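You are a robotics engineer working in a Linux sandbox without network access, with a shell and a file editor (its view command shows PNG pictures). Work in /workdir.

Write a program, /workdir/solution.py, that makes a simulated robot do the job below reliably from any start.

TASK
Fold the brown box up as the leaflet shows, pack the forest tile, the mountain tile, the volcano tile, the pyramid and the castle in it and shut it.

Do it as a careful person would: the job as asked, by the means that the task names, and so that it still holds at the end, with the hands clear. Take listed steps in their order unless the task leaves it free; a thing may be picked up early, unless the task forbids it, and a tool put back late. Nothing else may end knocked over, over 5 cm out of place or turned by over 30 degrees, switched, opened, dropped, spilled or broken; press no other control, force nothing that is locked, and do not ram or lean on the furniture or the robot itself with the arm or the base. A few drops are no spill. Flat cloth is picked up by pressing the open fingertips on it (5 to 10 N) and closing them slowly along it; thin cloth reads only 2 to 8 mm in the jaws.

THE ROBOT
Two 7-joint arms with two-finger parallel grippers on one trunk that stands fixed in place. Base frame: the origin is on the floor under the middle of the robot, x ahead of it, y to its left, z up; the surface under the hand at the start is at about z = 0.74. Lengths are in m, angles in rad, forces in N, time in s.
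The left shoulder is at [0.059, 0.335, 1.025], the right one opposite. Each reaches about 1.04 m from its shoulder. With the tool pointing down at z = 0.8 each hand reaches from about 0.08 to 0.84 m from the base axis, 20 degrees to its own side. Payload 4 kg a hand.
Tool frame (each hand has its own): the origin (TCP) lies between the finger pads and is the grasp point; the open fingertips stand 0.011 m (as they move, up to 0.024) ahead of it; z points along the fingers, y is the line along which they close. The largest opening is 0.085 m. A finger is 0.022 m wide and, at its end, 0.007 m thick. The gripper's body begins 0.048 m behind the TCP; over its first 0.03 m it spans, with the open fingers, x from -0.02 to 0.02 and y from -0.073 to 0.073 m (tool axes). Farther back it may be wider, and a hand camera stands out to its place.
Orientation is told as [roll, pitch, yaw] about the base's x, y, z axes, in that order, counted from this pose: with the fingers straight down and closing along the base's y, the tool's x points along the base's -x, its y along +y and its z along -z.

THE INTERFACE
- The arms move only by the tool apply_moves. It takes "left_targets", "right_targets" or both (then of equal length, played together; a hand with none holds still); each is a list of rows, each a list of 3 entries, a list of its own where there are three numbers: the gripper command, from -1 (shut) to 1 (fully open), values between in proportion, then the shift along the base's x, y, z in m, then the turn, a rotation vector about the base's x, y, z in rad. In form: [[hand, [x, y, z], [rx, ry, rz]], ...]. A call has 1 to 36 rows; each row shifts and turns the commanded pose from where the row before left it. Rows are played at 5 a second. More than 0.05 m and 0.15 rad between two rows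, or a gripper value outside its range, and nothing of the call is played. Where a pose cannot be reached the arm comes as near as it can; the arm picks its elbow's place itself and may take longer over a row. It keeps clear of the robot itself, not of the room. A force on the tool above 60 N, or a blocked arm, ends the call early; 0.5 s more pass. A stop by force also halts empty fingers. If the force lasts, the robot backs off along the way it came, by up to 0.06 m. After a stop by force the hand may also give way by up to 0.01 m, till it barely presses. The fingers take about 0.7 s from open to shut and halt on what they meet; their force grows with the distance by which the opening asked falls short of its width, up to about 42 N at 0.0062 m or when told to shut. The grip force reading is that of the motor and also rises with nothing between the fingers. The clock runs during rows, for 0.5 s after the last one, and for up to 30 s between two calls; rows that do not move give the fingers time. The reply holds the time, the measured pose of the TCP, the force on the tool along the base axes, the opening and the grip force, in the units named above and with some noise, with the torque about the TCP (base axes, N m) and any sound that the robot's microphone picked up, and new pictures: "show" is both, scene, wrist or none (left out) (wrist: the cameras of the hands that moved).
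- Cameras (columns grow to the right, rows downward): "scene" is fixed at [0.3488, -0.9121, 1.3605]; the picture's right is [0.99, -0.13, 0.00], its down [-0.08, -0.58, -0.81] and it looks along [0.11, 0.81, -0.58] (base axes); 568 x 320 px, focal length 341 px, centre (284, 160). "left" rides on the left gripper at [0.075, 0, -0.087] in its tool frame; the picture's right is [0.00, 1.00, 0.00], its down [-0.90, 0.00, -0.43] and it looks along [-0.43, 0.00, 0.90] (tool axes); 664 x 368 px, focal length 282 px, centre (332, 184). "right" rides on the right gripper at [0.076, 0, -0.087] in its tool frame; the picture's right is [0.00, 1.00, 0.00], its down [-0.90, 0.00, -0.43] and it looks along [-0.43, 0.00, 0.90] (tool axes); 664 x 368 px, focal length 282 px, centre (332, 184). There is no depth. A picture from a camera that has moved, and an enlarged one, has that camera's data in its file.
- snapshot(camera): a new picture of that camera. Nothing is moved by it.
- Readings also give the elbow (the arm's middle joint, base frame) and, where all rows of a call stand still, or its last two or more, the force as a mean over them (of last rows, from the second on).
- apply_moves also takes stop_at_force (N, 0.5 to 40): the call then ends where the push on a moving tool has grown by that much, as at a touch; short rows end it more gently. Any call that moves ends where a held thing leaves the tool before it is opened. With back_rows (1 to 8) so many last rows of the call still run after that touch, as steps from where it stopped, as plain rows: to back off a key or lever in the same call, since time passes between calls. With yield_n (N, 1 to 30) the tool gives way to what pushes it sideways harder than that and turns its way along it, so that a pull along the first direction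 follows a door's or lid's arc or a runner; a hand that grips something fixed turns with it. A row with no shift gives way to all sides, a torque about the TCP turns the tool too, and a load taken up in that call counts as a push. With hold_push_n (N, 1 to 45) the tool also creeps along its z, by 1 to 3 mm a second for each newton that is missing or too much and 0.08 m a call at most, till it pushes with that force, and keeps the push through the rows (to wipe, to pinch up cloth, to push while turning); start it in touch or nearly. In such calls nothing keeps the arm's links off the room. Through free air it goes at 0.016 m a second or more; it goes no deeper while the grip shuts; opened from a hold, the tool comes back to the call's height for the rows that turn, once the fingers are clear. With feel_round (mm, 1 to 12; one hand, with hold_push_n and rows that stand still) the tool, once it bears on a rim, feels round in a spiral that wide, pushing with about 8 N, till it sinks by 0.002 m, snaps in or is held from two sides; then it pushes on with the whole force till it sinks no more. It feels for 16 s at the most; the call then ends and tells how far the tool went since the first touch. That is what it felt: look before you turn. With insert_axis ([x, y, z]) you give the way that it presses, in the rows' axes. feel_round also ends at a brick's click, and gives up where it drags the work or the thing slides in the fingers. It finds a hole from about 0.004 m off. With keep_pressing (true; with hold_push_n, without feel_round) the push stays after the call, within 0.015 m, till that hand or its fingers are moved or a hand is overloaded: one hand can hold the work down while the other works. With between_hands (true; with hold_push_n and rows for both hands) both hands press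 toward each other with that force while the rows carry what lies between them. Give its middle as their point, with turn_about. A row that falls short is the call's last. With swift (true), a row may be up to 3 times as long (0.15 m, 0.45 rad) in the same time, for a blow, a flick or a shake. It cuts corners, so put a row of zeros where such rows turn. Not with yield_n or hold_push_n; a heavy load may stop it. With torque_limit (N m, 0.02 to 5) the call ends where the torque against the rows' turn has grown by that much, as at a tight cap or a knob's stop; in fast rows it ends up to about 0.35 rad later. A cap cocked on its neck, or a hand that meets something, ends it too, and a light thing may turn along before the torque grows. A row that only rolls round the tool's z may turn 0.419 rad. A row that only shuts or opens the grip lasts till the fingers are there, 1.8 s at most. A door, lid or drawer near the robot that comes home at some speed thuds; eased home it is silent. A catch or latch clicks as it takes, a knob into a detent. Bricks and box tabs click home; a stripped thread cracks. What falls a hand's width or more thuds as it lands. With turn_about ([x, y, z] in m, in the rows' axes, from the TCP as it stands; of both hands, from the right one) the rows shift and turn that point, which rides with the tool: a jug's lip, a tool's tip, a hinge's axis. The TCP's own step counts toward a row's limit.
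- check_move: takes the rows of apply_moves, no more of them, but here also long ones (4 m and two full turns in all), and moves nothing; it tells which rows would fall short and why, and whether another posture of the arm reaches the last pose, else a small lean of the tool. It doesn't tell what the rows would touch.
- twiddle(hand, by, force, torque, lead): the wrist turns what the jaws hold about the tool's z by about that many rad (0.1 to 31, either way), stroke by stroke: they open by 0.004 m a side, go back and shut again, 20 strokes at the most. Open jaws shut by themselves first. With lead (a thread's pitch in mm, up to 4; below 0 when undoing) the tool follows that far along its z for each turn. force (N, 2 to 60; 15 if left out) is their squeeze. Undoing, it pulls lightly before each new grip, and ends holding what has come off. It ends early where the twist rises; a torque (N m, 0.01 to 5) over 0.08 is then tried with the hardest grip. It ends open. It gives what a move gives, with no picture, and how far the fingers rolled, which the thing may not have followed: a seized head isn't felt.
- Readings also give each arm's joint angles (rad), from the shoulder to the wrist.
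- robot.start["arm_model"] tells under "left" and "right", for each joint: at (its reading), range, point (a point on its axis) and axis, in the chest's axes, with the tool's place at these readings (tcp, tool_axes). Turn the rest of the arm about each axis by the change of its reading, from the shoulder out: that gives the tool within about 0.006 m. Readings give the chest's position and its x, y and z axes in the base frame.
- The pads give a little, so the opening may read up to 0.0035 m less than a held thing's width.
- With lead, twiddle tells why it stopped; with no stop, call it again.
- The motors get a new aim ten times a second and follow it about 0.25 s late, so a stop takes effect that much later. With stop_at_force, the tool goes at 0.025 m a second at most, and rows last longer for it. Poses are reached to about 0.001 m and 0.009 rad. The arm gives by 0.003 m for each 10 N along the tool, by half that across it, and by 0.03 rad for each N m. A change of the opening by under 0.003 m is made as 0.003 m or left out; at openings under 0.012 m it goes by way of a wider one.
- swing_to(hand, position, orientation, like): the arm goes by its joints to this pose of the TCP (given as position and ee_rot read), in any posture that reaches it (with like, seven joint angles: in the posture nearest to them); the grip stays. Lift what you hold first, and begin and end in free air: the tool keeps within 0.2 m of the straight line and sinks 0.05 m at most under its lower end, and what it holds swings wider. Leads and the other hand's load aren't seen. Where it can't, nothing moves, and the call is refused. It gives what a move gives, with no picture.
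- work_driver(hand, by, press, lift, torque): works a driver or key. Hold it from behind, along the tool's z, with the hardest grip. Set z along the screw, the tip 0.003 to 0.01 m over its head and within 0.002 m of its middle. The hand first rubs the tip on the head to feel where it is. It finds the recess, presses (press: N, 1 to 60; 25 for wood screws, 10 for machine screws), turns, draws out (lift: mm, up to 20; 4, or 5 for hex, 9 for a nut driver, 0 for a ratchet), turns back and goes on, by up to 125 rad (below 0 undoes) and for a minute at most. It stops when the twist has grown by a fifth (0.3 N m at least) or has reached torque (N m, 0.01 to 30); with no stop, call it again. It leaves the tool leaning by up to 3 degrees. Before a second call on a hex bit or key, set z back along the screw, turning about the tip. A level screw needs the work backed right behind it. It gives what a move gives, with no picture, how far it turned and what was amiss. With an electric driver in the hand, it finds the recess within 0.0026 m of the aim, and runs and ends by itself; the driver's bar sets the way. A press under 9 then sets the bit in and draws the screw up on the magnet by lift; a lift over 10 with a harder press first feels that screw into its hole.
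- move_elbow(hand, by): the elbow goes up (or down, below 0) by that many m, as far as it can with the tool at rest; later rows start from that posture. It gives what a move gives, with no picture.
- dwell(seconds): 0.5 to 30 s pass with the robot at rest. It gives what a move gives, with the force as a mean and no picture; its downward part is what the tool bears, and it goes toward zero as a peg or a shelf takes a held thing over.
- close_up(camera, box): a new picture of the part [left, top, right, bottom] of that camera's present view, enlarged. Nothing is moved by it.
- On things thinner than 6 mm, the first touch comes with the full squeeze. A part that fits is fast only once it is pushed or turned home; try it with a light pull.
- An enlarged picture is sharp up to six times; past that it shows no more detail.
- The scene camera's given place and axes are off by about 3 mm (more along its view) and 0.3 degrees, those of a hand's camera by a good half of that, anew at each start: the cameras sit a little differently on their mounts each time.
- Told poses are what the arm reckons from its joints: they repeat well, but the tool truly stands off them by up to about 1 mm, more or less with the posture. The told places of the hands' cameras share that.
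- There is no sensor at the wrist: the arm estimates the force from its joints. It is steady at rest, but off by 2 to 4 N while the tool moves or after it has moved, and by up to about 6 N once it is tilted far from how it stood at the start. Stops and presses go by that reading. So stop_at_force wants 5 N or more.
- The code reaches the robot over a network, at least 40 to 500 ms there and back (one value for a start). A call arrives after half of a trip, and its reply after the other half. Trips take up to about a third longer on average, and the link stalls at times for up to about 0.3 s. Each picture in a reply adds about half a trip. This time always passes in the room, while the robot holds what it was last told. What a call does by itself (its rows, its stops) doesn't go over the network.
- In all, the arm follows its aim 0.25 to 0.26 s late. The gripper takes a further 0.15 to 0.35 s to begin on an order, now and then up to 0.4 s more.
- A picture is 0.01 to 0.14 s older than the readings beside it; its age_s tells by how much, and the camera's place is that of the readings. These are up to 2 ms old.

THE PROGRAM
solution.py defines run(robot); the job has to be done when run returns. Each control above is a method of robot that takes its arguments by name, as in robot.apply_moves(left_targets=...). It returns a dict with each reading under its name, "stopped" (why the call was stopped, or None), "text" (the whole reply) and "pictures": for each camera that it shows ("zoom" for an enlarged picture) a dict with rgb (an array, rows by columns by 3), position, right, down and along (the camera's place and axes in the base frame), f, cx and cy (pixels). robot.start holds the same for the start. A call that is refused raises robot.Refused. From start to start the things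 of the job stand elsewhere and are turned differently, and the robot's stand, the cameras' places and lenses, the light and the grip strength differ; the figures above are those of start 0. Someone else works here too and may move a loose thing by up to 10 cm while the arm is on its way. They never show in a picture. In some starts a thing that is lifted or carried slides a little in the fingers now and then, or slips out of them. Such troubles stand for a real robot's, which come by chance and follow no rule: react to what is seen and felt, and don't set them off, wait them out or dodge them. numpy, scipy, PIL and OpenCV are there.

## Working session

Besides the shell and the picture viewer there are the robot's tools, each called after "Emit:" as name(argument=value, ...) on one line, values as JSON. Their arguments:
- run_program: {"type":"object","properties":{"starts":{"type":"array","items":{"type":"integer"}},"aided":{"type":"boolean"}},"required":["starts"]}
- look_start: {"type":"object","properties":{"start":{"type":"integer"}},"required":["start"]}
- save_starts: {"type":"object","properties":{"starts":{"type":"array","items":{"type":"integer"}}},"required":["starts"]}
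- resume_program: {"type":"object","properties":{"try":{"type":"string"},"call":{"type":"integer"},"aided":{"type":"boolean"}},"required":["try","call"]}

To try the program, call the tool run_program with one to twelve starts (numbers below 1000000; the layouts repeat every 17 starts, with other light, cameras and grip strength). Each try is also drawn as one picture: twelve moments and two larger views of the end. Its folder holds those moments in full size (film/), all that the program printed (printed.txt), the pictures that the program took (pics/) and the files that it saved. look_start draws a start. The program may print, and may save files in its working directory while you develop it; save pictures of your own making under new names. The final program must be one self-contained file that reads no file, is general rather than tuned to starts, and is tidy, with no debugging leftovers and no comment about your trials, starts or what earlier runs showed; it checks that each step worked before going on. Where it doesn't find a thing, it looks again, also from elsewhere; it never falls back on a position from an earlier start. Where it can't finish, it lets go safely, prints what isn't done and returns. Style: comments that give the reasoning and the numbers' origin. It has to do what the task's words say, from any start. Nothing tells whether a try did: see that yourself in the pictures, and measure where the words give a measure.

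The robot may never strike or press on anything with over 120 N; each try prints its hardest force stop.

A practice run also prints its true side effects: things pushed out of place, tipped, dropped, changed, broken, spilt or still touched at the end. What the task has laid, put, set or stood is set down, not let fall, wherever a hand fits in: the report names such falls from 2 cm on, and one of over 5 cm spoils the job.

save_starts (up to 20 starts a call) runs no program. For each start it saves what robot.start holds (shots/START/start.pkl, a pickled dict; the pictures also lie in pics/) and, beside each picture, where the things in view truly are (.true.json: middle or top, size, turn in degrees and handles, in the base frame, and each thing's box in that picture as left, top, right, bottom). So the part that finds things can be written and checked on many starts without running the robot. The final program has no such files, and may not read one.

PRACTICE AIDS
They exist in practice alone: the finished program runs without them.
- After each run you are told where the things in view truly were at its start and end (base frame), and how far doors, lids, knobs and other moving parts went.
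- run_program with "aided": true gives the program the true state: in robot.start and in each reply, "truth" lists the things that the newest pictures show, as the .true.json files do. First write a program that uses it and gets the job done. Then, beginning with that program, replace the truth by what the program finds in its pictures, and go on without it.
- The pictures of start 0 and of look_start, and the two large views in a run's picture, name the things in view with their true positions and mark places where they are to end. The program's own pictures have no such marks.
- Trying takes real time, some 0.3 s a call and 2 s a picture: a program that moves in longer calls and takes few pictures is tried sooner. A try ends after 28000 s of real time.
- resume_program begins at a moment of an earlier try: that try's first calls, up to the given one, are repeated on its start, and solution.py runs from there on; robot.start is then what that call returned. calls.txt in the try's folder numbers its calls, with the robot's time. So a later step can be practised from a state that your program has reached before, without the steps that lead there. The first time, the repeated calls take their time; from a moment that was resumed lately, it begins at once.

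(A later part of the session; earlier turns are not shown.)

```bash
cd /workdir; cat src/f_lid.py src/g_main.py
```

```text
# ---------------------------------------------------------------------------------------------
# The lid

def heading(a):
    """The way out along a panel of the lid's chain that has turned up by a from flat."""
    return np.array([0, -cos(a), sin(a)])


def lid_point(back, lid, r, inward=-CARD / 2):
    """The point r along the lid from its hinge, at these angles of the back wall and the lid."""
    return (np.array([0, -81.5, CARD / 2]) + 48.5 * heading(back) + r * heading(back + lid)
            + inward * heading(back + lid + 90))


def wing_flap(box, k):
    return Flap(box, "right", (k * 92, -196), (k, 0), 40, -270, 60)


def lid_flap(box):
    return Flap(box, "right", (0, -283), (0, -1), 41, -180, 46)


def lid_spot(box):
    return box.pose([0, -163, CARD], 180, (0, 38), 0, (0, 4))


def middle_spot(box):
    """The left hand on the floor, with its camera over the front wall, out of the lid's swing."""
    return box.pose([0, 22, CARD], 270, (-10, 30), 0, (-7, 11))


def over_lid(box):
    return {"right": box.pose([0, -270, 150], -270)}


def before_flap(box):
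    """From behind, the raised flap would be seen against the lid, brown on brown."""
    return {"right": box.pose([0, -235, 140], -90, opening=85)}


def beside(box):
    """The right camera sees past the raised lid into the box, and leaves the left hand room."""
    return {"right": box.pose([-150, -140, 225], -90, (0, -33))}


def across(box):
    """Each camera hangs over one side wall, where a wing that is out shows against the table."""
    return {"right": box.pose([60, -90, 215], -180, (-15, -10)), "left": box.pose([-60, 70, 215], 0, (15, 10))}


def flap_grip(box, back, opening=0):
    """The right hand astride the flap; as the wall rises it pulls a little, to keep the lid straight."""
    lid = min(back / 2, 8)
    a = back + lid + min(box.angles["flap"], 100) - 3
    return box.pose(lid_point(back, lid, 153 + lid / 2, 0) + 14 * heading(a), -180, (0, a - 90), opening)


def behind_lid(box, back, r, lid=8):
    """The shut right hand on the outside of the lid, laid back so that only its tip touches."""
    return box.pose(lid_point(back, lid, r), -180, (0, -50), 0, (0, 7))


def fork(box, back, lid, wing):
    """The open right hand astride the far corner: one finger on the lid, the other on the wing.

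    The hand is set askew so that the second fingertip stands well out on the wing. It stands up
    as the lid comes over, but less than the lid, to stay clear of the table.
    """
    opening, askew = 80, 21
    lean = (11, np.interp(back + lid, [55, 90, 135, 180], [-55, -35, 0, 20]))
    span = opening * Pose([0, 0, 0], askew - 90, lean).R[:, 1]
    depth = span @ heading(back + lid + 90) - CARD / 2
    u = 92 + (CARD / 2 + depth * cos(wing)) / sin(wing) - span[0]
    return box.pose(lid_point(back, lid, 92) + [u, 0, 0], askew - 270, lean, opening,
                    about_z(askew)[:2, :2] @ [-opening / 2, 11])


def prod(box, back, lid, wing):
    """The shut left hand on the near wing, 27 mm from its hinge."""
    u = 92 + CARD / 2 / sin(wing) + 27 * cos(wing)
    return box.pose(lid_point(back, lid, 108, 27 * sin(wing)) - [u, 0, 0], 0, (-18, 22), 0, (11, 7))


def on_lid(box, lid, r):
    return box.pose(lid_point(90, lid, r) + [10, 0, 0], -270, (0, -20), 0, (0, 11))


def on_flap(box, lid, flap):
    """The shut left hand, laid forward, on the outside of the flap, 22 mm from its hinge."""
    p = lid_point(90, lid, 153, 0) + 22 * heading(90 + lid + flap) - CARD / 2 * heading(180 + lid + flap)
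    return box.pose(p - [20, 0, 0], 180, (0, 50), 0, (0, -7))


def packing_poses(box):
    """The poses of the second half of the job that are nearest to and farthest from the shoulders."""
    return [("left", lid_spot(box)), ("left", wall_grip(box)), ("left", on_flap(box, 74, 70)),
            ("left", prod(box, 58, 27, 100)), ("left", tile_grip(slot_frame(box, SLOTS[0]), CARD)),
            ("right", wing_flap(box, -1).pad(50, 0)), ("right", wing_flap(box, 1).pad(50, 0)),
            ("right", lid_flap(box).behind(172)), ("right", behind_lid(box, 2, 190, 4)),
            ("right", fork(box, 25, 15, 45)), ("right", fork(box, 90, 63, 100))]


def slide_box(job):
    """With its front rolled up the box is shorter: bring it to where the left hand gets at its back."""
    area = [(-150, -280), (-100, -345), (100, -345), (165, -280), (165, 125), (-150, 125)]
    drag(job, area, packing_poses, lambda box: box.pose([0, 12, CARD], 90, (0, 26), 0, (0, 10)))


def crease_lid(job):
    """Crease the wings and the flap while the lid lies flat and can be held down."""
    job.hold("left", lid_spot, 32, over_lid)
    for k, side in SIDE.items():
        crease(job, f"{side} wing", lambda box: wing_flap(box, k), over_lid, (45, 55), 98, 2, push=14)
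    crease(job, "flap", lid_flap, before_flap, (84, 92), 168, 0, stiffness=7)
    job.stand(over_lid(job.box))
    job.lift("left")


def lift_by_flap(job):
    """Break the back wall's crease, with the flap as a handle.

    The lid's own crease has to stay whole until then: once broken, it would take all the bend.
    """
    rig, box = job.rig, job.box
    rig.travel({"right": rig.over("right", flap_grip(box, 0, 40).at_height(60), 100)})
    if not rig.move({"right": flap_grip(box, 0, 40)}, step=20, rest=0, stop_at_force=10):
        rig.move({"right": flap_grip(box, 0)}, rest=3)
        if 0.8 < rig.width("right") < 6:
            rig.move({"right": [flap_grip(box, back) for back in range(2, 45, 3)]}, step=12)
            rig.dwell(3)
            rig.move({"right": [flap_grip(box, back) for back in (32, 22, 13)]}, step=12, rest=0)
        rig.move({"right": rig.aim["right"].opened(40)}, rest=3)
    q = rig.aim["right"]
    rig.travel({"right": q.moved(-60 * q.R[:, 2])})


def push_back_wall(job):
    """With a fingertip under the lid's end, bring the wall up to square and go on to crease the lid.

    Later, with no hand left to hold it, the box would slide away before that crease gave.
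    """
    rig, box = job.rig, job.box
    start = max(box.angles["back wall"] + box.angles["lid"] - 16, 2)
    rig.travel({"right": rig.over("right", behind_lid(box, start, 190, 4), 225)})
    stroke = ([behind_lid(box, back, 130, 4) for back in np.linspace(start, 75, 8)]
              + [behind_lid(box, 90, 125, lid) for lid in (12, 24, 36)])
    if not rig.move({"right": stroke}, step=12, stop_at_force=15):
        rig.dwell(10)
    away = rig.aim["right"].moved(box.R @ [0, -240, 40])
    rig.travel({"right": away}, step=25)


def raise_lid(job):
    """The back wall springs back to half, which is just what lets the tiles pass the lid."""
    choices = [{"back wall": back, "lid": lid} for back in range(0, 61, 10) for lid in (0, 15, 30)]
    job.hold("left", middle_spot, 28, over_lid)
    for _ in range(6):
        if job.box.angles["back wall"] + job.box.angles["lid"] < 9:
            lift_by_flap(job)
        else:
            push_back_wall(job)
        job.look(beside(job.box), {"back wall": 10, "lid": 6}, choices)
        if job.box.angles["back wall"] > 32:
            job.lift("left")
            return
    raise Trouble("the back wall does not stay up")


def enter_wings(job):
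    """Squeeze both wings past square and bring the lid over until they are between the side walls.

    The two hands push against each other, which also keeps the light box from sliding away.
    """
    rig, box = job.rig, job.box

    def both(states):
        return {"right": [fork(box, *s) for s in states], "left": [prod(box, *s) for s in states]}

    start = fork(box, box.angles["back wall"] - 20, box.angles["lid"] - 5, 45)
    rig.travel({"right": rig.over("right", start.moved(box.R @ [0, -20, 60]), 225) + [start],
                "left": rig.over("left", box.pose([-170, 0, 170], 0, (-18, 22)), 170)})
    rig.move({"right": [fork(box, 45, 22, 45), fork(box, 58, 27, 45)]}, step=12)
    near = prod(box, 58, 27, 45)
    rig.travel({"left": [near.moved(box.R @ [-15, 0, 30]), near]}, step=20)
    rig.move(both([(58, 27, wing) for wing in (60, 75, 90, 100)]), step=20)
    rig.move(both([(back, lid, 100) for back, lid in (
        (64, 30), (70, 33), (76, 36), (82, 40), (86, 43), (89, 47), (90, 50), (90, 54), (90, 58),
        (90, 63))]), step=30)
    rig.move(both([(90, 63, 50)]), step=8)
    rig.travel({"left": box.pose([-170, 90, 170], 0, (-18, 22))})
    job.lift("right", 215)


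def press_lid(job):
    """Push the lid down at its front as far as it goes. Returns its angle, as felt."""
    rig, box = job.rig, job.box
    start = box.angles["lid"] - 10
    rig.travel({"right": rig.over("right", on_lid(box, start, 125), 160)})
    rig.move({"right": [on_lid(box, a, 125) for a in np.linspace(start, 95, 8)]}, step=5, stop_at_force=10)
    rig.dwell(3)
    angles = np.arange(40, 100)
    felt = np.interp(-rig.pose("right").p[2], [-on_lid(box, a, 125).p[2] for a in angles], angles)
    job.lift("right", 150)
    return felt


def tuck_flap(job):
    """The flap has landed on the front wall: bear on the lid and push the flap in until it drops."""
    rig, box, landed = job.rig, job.box, 73.6
    ready = on_flap(box, 70, 60).moved(box.R @ [0, 30, 60])
    rig.travel({"right": rig.over("right", on_lid(box, 55, 55), 150),
                "left": rig.over("left", ready, 150) + [on_flap(box, 72, 70)]}, rest=1)
    give = rig.give("right")
    rig.move({"right": [on_lid(box, 64, 55), rig.loaded(on_lid(box, landed, 55), 9 * UP, give)]}, step=4)
    rig.move({"left": on_flap(box, landed, 112)}, step=4)
    rig.move({"left": on_flap(box, 77, 112), "right": rig.loaded(on_lid(box, 78, 55), 8 * UP, give)}, step=4)
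    rig.travel({"left": [on_flap(box, 77, 112).moved(box.R @ [0, 50, 30]), ready.at_height(150)]}, step=20)
    job.lift("right", 150)


def shut_lid(job):
    wings = [f"{side} wing" for side in SIDE.values()]

    def look():
        choices = [{"back wall": back, "lid": lid, wings[0]: far, wings[1]: near}
                   for back, lid in ((50, 25), (88, 55), (88, 65), (88, 75), (88, 90))
                   for far in (60, 90) for near in (60, 90)]
        job.look(across(job.box), {"back wall": 4, "lid": 8, "flap": 6, **dict.fromkeys(wings, 6)}, choices)

    job.look(beside(job.box), {"back wall": 4, "lid": 4})
    enter_wings(job)
    look()
    if min(job.box.angles[wing] for wing in wings) < 78:
        raise Trouble("a wing of the lid did not go in")
    for _ in range(4):
        felt = press_lid(job)
        look()
        if felt > 82 and job.box.angles["lid"] > 84:
            return
        if felt <= 82:
            tuck_flap(job)
            look()
    raise Trouble("the lid does not stay shut")
# ---------------------------------------------------------------------------------------------
# The job

STEPS = [("finding the blank", find_blank), ("moving it to a free place", make_room),
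         ("folding the sides", fold_sides), ("folding the ears", fold_ears),
         ("rolling the front wall over", fold_front), ("moving the box nearer", slide_box),
         ("creasing the wings and the flap", crease_lid), ("raising the back wall", raise_lid),
         ("packing the tiles", pack_tiles), ("shutting the lid", shut_lid)]


def let_go(job):
    """Set down a tile that is in the hand, let go of any card and take both hands up and apart."""
    rig = job.rig
    rig.dwell(0.5)
    for hand in HANDS:
        rig.adopt(hand)
        if rig.aim[hand].opening == 0 and rig.width(hand) > FLATS - 10:
            rig.move({hand: rig.aim[hand].at_height(-5)}, step=5, carrying=True, stop_at_force=5)
        if rig.aim[hand].opening == 0 and rig.width(hand) > 0.8:
            rig.move({hand: rig.aim[hand].opened(min(rig.width(hand) + 20, 85))}, rest=4)
    for hand in sorted(HANDS, key=lambda hand: -rig.aim[hand].tip[2]):
        # A hand that is laid over may be under a panel, so it first draws back along itself.
        q = rig.aim[hand]
        if np.linalg.norm(q.lean) > 40:
            rig.move({hand: q.moved(-70 * q.R[:, 2])}, step=15, rest=0)
        job.lift(hand, 215)
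    if job.box:
        job.stand({hand: q.at_height(215) for hand, q in over_blank(job.box).items()})


def attempt(job, step):
    """Do a step; each takes up the work where it stands, so it can be begun again after a mishap.

    Returns what went wrong in the end, or None.
    """
    mishaps = (Trouble, job.rig.robot.Refused)
    for _ in range(3):
        try:
            return step(job)
        except mishaps as error:
            reason = str(error)
        try:
            let_go(job)
        except mishaps as error:
            return f"{reason}; then, on letting go, {error}"
    return reason


def run(robot):
    job = Job(robot)
    for k, (_, step) in enumerate(STEPS):
        reason = attempt(job, step)
        if reason:
            print(f"Stopped: {reason}. Not done: {', '.join(name for name, _ in STEPS[k:])}.")
            return
    print("The box is folded, the five tiles are in it and the lid is shut.")
```

```bash
cd /workdir; cat src/dbg.py; cat mk.py m.sh L; ls dev
```

```text
# ---- development only
import pickle, traceback, os
np.set_printoptions(precision=1, suppress=True, linewidth=200)
SHORT = {h: "".join(w[0] for w in h.split()) if " " in h else h for h in HINGES}
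SHORT.update({"far wing": "fW", "near wing": "nW"})
def true_name(h):
    h = h.replace("far ", "left ").replace("near ", "right ").replace(" wing", " lid wing")
    return "brown box " + ("lid flap" if h == "flap" else h)
LOG = open("log.txt", "w")
def log(*a):
    print(*a, file=LOG); LOG.flush()
def say(*a):
    print(*a); log(*a)
class Spy:
    def __init__(self, robot, n=0):
        self.r, self.n, self.start, self.Refused = robot, n, robot.start, robot.Refused
        self.T, self.now, self.t = {}, {}, 0
        self.take(robot.start)
    def take(self, r):
        self.t = r.get("t", self.t)
        for t in r.get("truth") or []:
            self.T[t["name"]] = t
            if "now" in t: self.now[t["name"]] = (t["now"], self.n)
    def __getattr__(self, name):
        def call(**kw):
            try: r = getattr(self.r, name)(**kw)
            except self.Refused as e:
                LAST.append("refused " + str(e)[:200] + " @" + "/".join(f.name for f in traceback.extract_stack()[-7:-1])); raise
            self.n += 1; self.take(r)
            if name == "apply_moves":
                ex = [l for l in r["text"].split("\n") if l.strip() and not l.startswith(("t:", "left_", "right_", "chest", "truth", "left joints", "right joints", "stops so"))]
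                if ex: log("   #%d" % self.n, " / ".join(ex)[:230])
            return r
        return call
_view, _look, _move = Job.view, Job.look, Rig.move
REC = []
def view(self, hand):
    v = _view(self, hand); v.n = self.rig.robot.n
    REC.append(dict(n=v.n, hand=hand, reply={k: x for k, x in self.rig.reply.items() if k not in ("pictures", "truth")}, mount=v.mount.copy(),
                    box=self.box and (self.box.x, self.box.y, self.box.yaw, dict(self.box.angles)), T=dict(self.rig.robot.T),
                    picture=dict(rgb=(v.rgb - 4).astype("u1"), position=v.place / 1000, right=v.axes[0], down=v.axes[1], along=v.axes[2], f=v.f, cx=v.centre[0] + .5, cy=v.centre[1] + .5)))
    return v
def angles(job, n0=0):
    s = job.rig.robot; o = []
    for h in HINGES:
        t = s.now.get(true_name(h)); e = job.box.angles[h]
        if abs(e) > 2.5 or (t and abs(t[0]) > 2.5): o.append("%s %.0f/%s" % (SHORT[h], e, "%.0f" % t[0] if t and t[1] > n0 else "?"))
    return " ".join(o)
def look(self, *a, **k):
    s = self.rig.robot; n0 = s.n
    try: moved = _look(self, *a, **k)
    finally:
        b = s.T.get("brown box"); B = self.box
        e = np.array([B.x - b["centre"][0] * 1000, B.y - b["centre"][1] * 1000, wrap(B.yaw - b["yaw"] + 180)]) if b else ""
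        log("  look #%d" % s.n, np.array([B.x, B.y, B.yaw]), "err", e, angles(self, n0))
    return moved
_fit = fit_box
FOUND = []
def fit_box(*a, **k):
    r = _fit(*a, **k); log("      fit %.2f" % r[1]) if r[1] < .8 else 0
    return r
_hex = hexagons
def hexagons(view, *a, **k):
    r = _hex(view, *a, **k); o = "  hex #%d %s " % (view.n, view.hand[0])
    for n, (st, f, *_) in r.items():
        t = SPY[0].T.get(n)
        if st > .03: o += "| %s %.2f " % (n[:3], st) + ("%.0f,%.0f %.0f z%.0f " % (f.x - t["centre"][0] * 1000, f.y - t["centre"][1] * 1000, wrap(f.yaw - t["yaw"] - 30, 60), t["centre"][2] * 1000 - 740) if t else "%.0f,%.0f " % (f.x, f.y))
    log(o); return r
SPY = []
def tight(q, elbow=None):
    b = hand_balls(q); b[:, 3] -= 4
    e = [(0, 0, z, 38 if z > -150 else 46) for z in range(-85, -320, -25)] + [(x, y, -100, 18) for x in (50, 75) for y in (-28, 0, 28)]
    e = np.array(e, float); e[:, :3] = q.p + e[:, :3] @ q.R.T
    f = np.zeros((0, 4)) if elbow is None else np.c_[np.linspace(q.wrist, np.array(elbow) * 1000, 10), np.full(10, 47)]
    return np.vstack([b, e, f])
def gap(a, b): return (np.linalg.norm(a[:, None, :3] - b[:, :3], axis=-1) - a[:, None, 3] - b[:, 3]).min()
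def move(self, ways, *a, **k):
    plan = {h: self._rows(h, ways[h], 15) if h in ways else [self.pose(h)] for h in HANDS}
    gaps = [gap(*[tight(plan[h][min(i, len(plan[h]) - 1)]) for h in HANDS]) for i in range(max(map(len, plan.values())))]
    r = _move(self, ways, *a, **k)
    g2 = gap(*[tight(self.pose(h), self.reply[h + "_elbow"]) for h in HANDS])
    if min(min(gaps), g2) < 12: log("     #%d GAP %.0f (row %d/%d) end %.0f" % (self.robot.n, min(gaps), np.argmin(gaps), len(gaps), g2))
    for h in ways:
        f = self.force(h); e = self.pose(h).p - self.aim[h].p
        if np.abs(f).max() > 7 or np.abs(e).max() > 2.5: log("     #%d %s F%s e%s w%.1f" % (self.robot.n, h[0], f, e, self.width(h)))
    return r
Job.view, Job.look, Rig.move = view, look, move
_let = let_go
def let_go(job):
    log(traceback.format_exc()) if 0 else 0; say("  MISHAP #%d" % job.rig.robot.n, LAST[-1] if LAST else "?"); _let(job)
LAST = []
_ti = Trouble.__init__
def ti(self, *a):
    _ti(self, *a); LAST.append("%s @%s" % (a[0][:150], "/".join(f.name for f in traceback.extract_stack()[-6:-1])))
Trouble.__init__ = ti
def dump(job):
    b = job.box; r = job.room
    return dict(n=job.rig.robot.n, model=job.rig.model, mounts={h: m.copy() for h, m in job.mounts.items()}, box=b and (b.x, b.y, b.yaw, dict(b.angles)), room=r and r.__dict__,
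                aim={h: (q.p, q.yaw, q.lean, q.opening) for h, q in job.rig.aim.items()}, packed=dict(job.packed), holds={h: f.__name__ for h, f in job.holds.items()}, tiles={n: (t.x, t.y, t.yaw) for n, t in job.tiles.items()})
def run(robot):
    steps = [globals()[n] for n in DEV_STEPS]
    if DEV_STATE:
        st = pickle.loads(DEV_STATE); robot.start["arm_model"] = st["model"]
        job = Job(Spy(robot, st["n"])); job.mounts = st["mounts"]; job.box = Box(*st["box"]); job.packed = st["packed"]; job.holds = {h: globals()[f] for h, f in st.get("holds", {}).items()}; job.tiles = {n: Frame(*t) for n, t in st.get("tiles", {}).items()}
        job.room = Room.__new__(Room); job.room.__dict__.update(st["room"]); job.rig.aim = {h: Pose(*a) for h, a in st["aim"].items()}
    else:
        job = Job(Spy(robot))
    s = job.rig.robot; states = {}; SPY.append(s)
    try:
        for step in steps:
            states[step.__name__] = dump(job); log("== %s #%d t=%.0f" % (step.__name__, s.n, s.t))
            why = attempt(job, step)
            if why: raise Trouble(why)
        states["end"] = dump(job); log("== end #%d t=%.0f" % (s.n, s.t)); say("done t=%.0f" % s.t, " ".join("%s %.0f" % (SHORT[h], s.now[true_name(h)][0]) for h in HINGES if true_name(h) in s.now))
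    except Exception as e:
        log(traceback.format_exc()); say("FAILED in", step.__name__, "#%d" % s.n, repr(e)[:200])
    pickle.dump(states, open("states.pkl", "wb")); pickle.dump(REC, open("views.pkl", "wb"))
#!/usr/bin/env python3
"""mk.py first last [run]: dev solution with steps first..last; with run, from that run's saved state"""
import sys,glob,pickle,os,py_compile,zlib
STEPS="find_blank make_room fold_sides fold_ears fold_front slide_box crease_lid raise_lid pack_tiles shut_lid".split()
a,b=STEPS.index(sys.argv[1]),STEPS.index(sys.argv[2])
parts=[p for p in sorted(glob.glob('/workdir/src/[a-g]_*.py'))]
src='\n\n'.join(open(p).read() for p in parts); st='None'
if len(sys.argv)>3:
    r=glob.glob('/workdir/runs/%s*'%sys.argv[3])[0]; S=pickle.load(open(r+'/states.pkl','rb')); s=S.get(STEPS[a]) or S['end']
    st='__import__("zlib").decompress(%r)'%zlib.compress(pickle.dumps(s)); print('resume',os.path.basename(r),s['n'])
src+='\nDEV_STEPS=%r\nDEV_STATE=%s\n'%(STEPS[a:b+1],st)+open('/workdir/src/dbg.py').read()
if os.environ.get('X'): src+='\n'+open('/workdir/dev/'+os.environ['X']).read()
open('/workdir/solution.py','w').write(src); py_compile.compile('/workdir/solution.py',doraise=True); print('ok')
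#!/bin/bash
# join source parts into solution.py
out=/workdir/solution.py; : > $out; first=1
for f in "$@"; do [ $first = 1 ] || printf '\n\n' >> $out; cat /workdir/src/$f.py >> $out; first=0; done
python3 -m py_compile $out && echo ok
#!/bin/bash
# L run [from-pattern [to-pattern]]: the run's log without the settled hinges (A=1 keeps them)
f=$(ls -d /workdir/runs/$1* | tail -1)/log.txt
F='s/ (fw|wt|iw|fs|ns|ffe|fbe|nfe|nbe) -?[0-9]+\/[-0-9?]+//g'; [ -n "$A" ] && F='s/ (ffe|fbe|nfe|nbe) -?[0-9]+\/[-0-9?]+//g'
sed -n "/${2:-==}/,${3:+/$3/}$([ -z "$3" ] && echo '$')p" $f | sed -E "$F" | grep -v "changed by as much" | grep -v '^    *~\|^    [a-z]\|^  File' | cut -c1-200
e1.py
e2.py
e3.py
e4.py
e5.py
e6.py
e7.py
e8.py
e9.py
e_tuck.py
lib.py
lib0.py
ops.py
ref_close.py
t_cal.py
t_room.py
t_room2.py
t_see.py
t_tile.py
v.py
x1.py
x2.py
```

```bash
cd /workdir; cat dev/v.py; cat dev/e_tuck.py | head -60; cat dev/x1.py dev/x2.py; ls runs | tail -20; du -sh runs; df -h . | tail -1
```

```text
"v.py run n1,n2.. [scale cols]: recorded views with the model that was held after them"
from t_see import *
import glob,os
g=load(*[p.split('/')[-1][:-3] for p in sorted(glob.glob('/workdir/src/[a-f]_*.py'))])
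np.set_printoptions(precision=1,suppress=True,linewidth=200)
def rec_view(r): return views_of(g,{**r['reply'],'pictures':{r['hand']:r['picture']}},{r['hand']:r['mount']},[r['hand']])[0]
def recs(run): return pickle.load(open(glob.glob('/workdir/runs/'+run+'*')[0]+'/views.pkl','rb'))
def truebox(r):
    b=r['T']['brown box']; A={}
    for h in g['HINGES']:
        n=h.replace("far ","left ").replace("near ","right ").replace(" wing"," lid wing"); n="brown box "+("lid flap" if h=="flap" else n)
        A[h]=r['T'].get(n,{}).get('now',0)
    return g['Box'](b['centre'][0]*1000,b['centre'][1]*1000,g['wrap'](b['yaw']-180),A)
if __name__=='__main__':
    R=recs(sys.argv[1]); ims=[]
    for n in map(int,sys.argv[2].split(',')):
        i=[k for k,r in enumerate(R) if r['n']<=n][-1]; v=rec_view(R[i]); B=g['Box'](*R[min(i+1,len(R)-1)]['box']) if not os.environ.get('T') else truebox(R[i])
        B,q=g['fit_box']([v],B,{}); print(R[i]['n'],v.hand,v.mount,np.array([B.x,B.y,B.yaw]),round(q,2),R[i]['T'].get('brown box',{}).get('centre'))
        ims.append(draw(g,v,B))
    grid(ims,int(sys.argv[4]) if len(sys.argv)>4 else 2,float(sys.argv[3]) if len(sys.argv)>3 else 1)
def run(robot):
    s=Rig(robot); sync(s)
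    pr=lambda m: print(m,s.F('left'),s.F('right'),[s.a(n) for n in LW],s.T['brown box back wall']['centre'])
    Q=lambda l,r=55: s.P(np.r_[10,lidpt(90,l,r,-1.5)],-270,(0,-20),0,(0,11,0))
    s.go(right=[Q(20),Q(64)],left=[tuck(s,70,60).moved([0,30,60]),tuck(s,72,70)]); C=s.give('right')
    s.go(right=s.load('right',Q(73.6),(0,0,9),C),step=4,show='both'); pr('ready')
    s.go(left=tuck(s,73.6,112),step=4,show='both'); pr('tuck')
    s.go(left=tuck(s,77,112),right=s.load('right',Q(78),(0,0,8),C),step=4,show='both'); pr('in')
    s.go(left=tuck(s,77,112).moved([0,50,30]),step=15,show='scene'); pr('out')
    s.go(right=[Q(55),Q(68,125)],step=20)
    s.go(right=[Q(l,125) for l in (78,86,90,95)],step=5,show='scene',stop_at_force=12); pr('shut'); s.say('',['right'])
    robot.dwell(seconds=3)
    s.go(right=up(s,'right',150),step=15,show='both'); pr('rel')
    s.take(robot.dwell(seconds=30)); s.look(); s.take(robot.dwell(seconds=30)); s.look()
_dw = Rig.dwell
def dwell(self, s):
    _dw(self, s); r = self.robot; r.take(r.r.snapshot(camera="scene")); r.n += 1
    log("   dwell", {k[10:]: v[0] for k, v in r.now.items() if v[1] >= r.n - 1 and ("lid" in k or "back wall" in k)}, self.force("right"))
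Rig.dwell = dwell
# trace the front plate's hinges through hook and roll
def fr(rig, msg):
    r = rig.robot; r.take(r.r.snapshot(camera="scene")); r.n += 1
    a = [r.now.get("brown box " + n, (np.nan, 0)) for n in ("front wall", "wall top", "inner wall")]
    log("  T", msg, [round(x) if k >= r.n - 1 else "?" for x, k in a], rig.force("left"), "w%.0f" % rig.width("left"))
_mv2 = Rig.move
def mv2(self, ways, step=40, rest=1, *a, **k):
    if list(ways) == ["left"] and isinstance(ways["left"], list) and len(ways["left"]) >= 9 and not k:
        W = ways["left"]; n = 2 if len(W) == 11 else 1 if len(W) == 12 else 3
        for i in range(0, len(W), n):
            r = _mv2(self, {"left": W[i:i + n]}, step, 0); fr(self, "%d/%d" % (min(i + n, len(W)), len(W)))
        return r
    return _mv2(self, ways, step, rest, *a, **k)
Rig.move = mv2
_roll = roll_front
def roll_front(job):
    fr(job.rig, "hooked"); _roll(job); fr(job.rig, "pinch"); raise KeyboardInterrupt if 0 else ZeroDivisionError
054_start34
054_start37
054_start47
055_start47
056_start47
057_start47
058_start47
059_start47
060_start47
061_start47
062_start47
063_start47
064_start47
065_start51
065_start54
065_start62
065_start67
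066_start62
067_start62
068_start62
1.1G	runs
/dev/vda        252G  2.5G   79G   3% /
```

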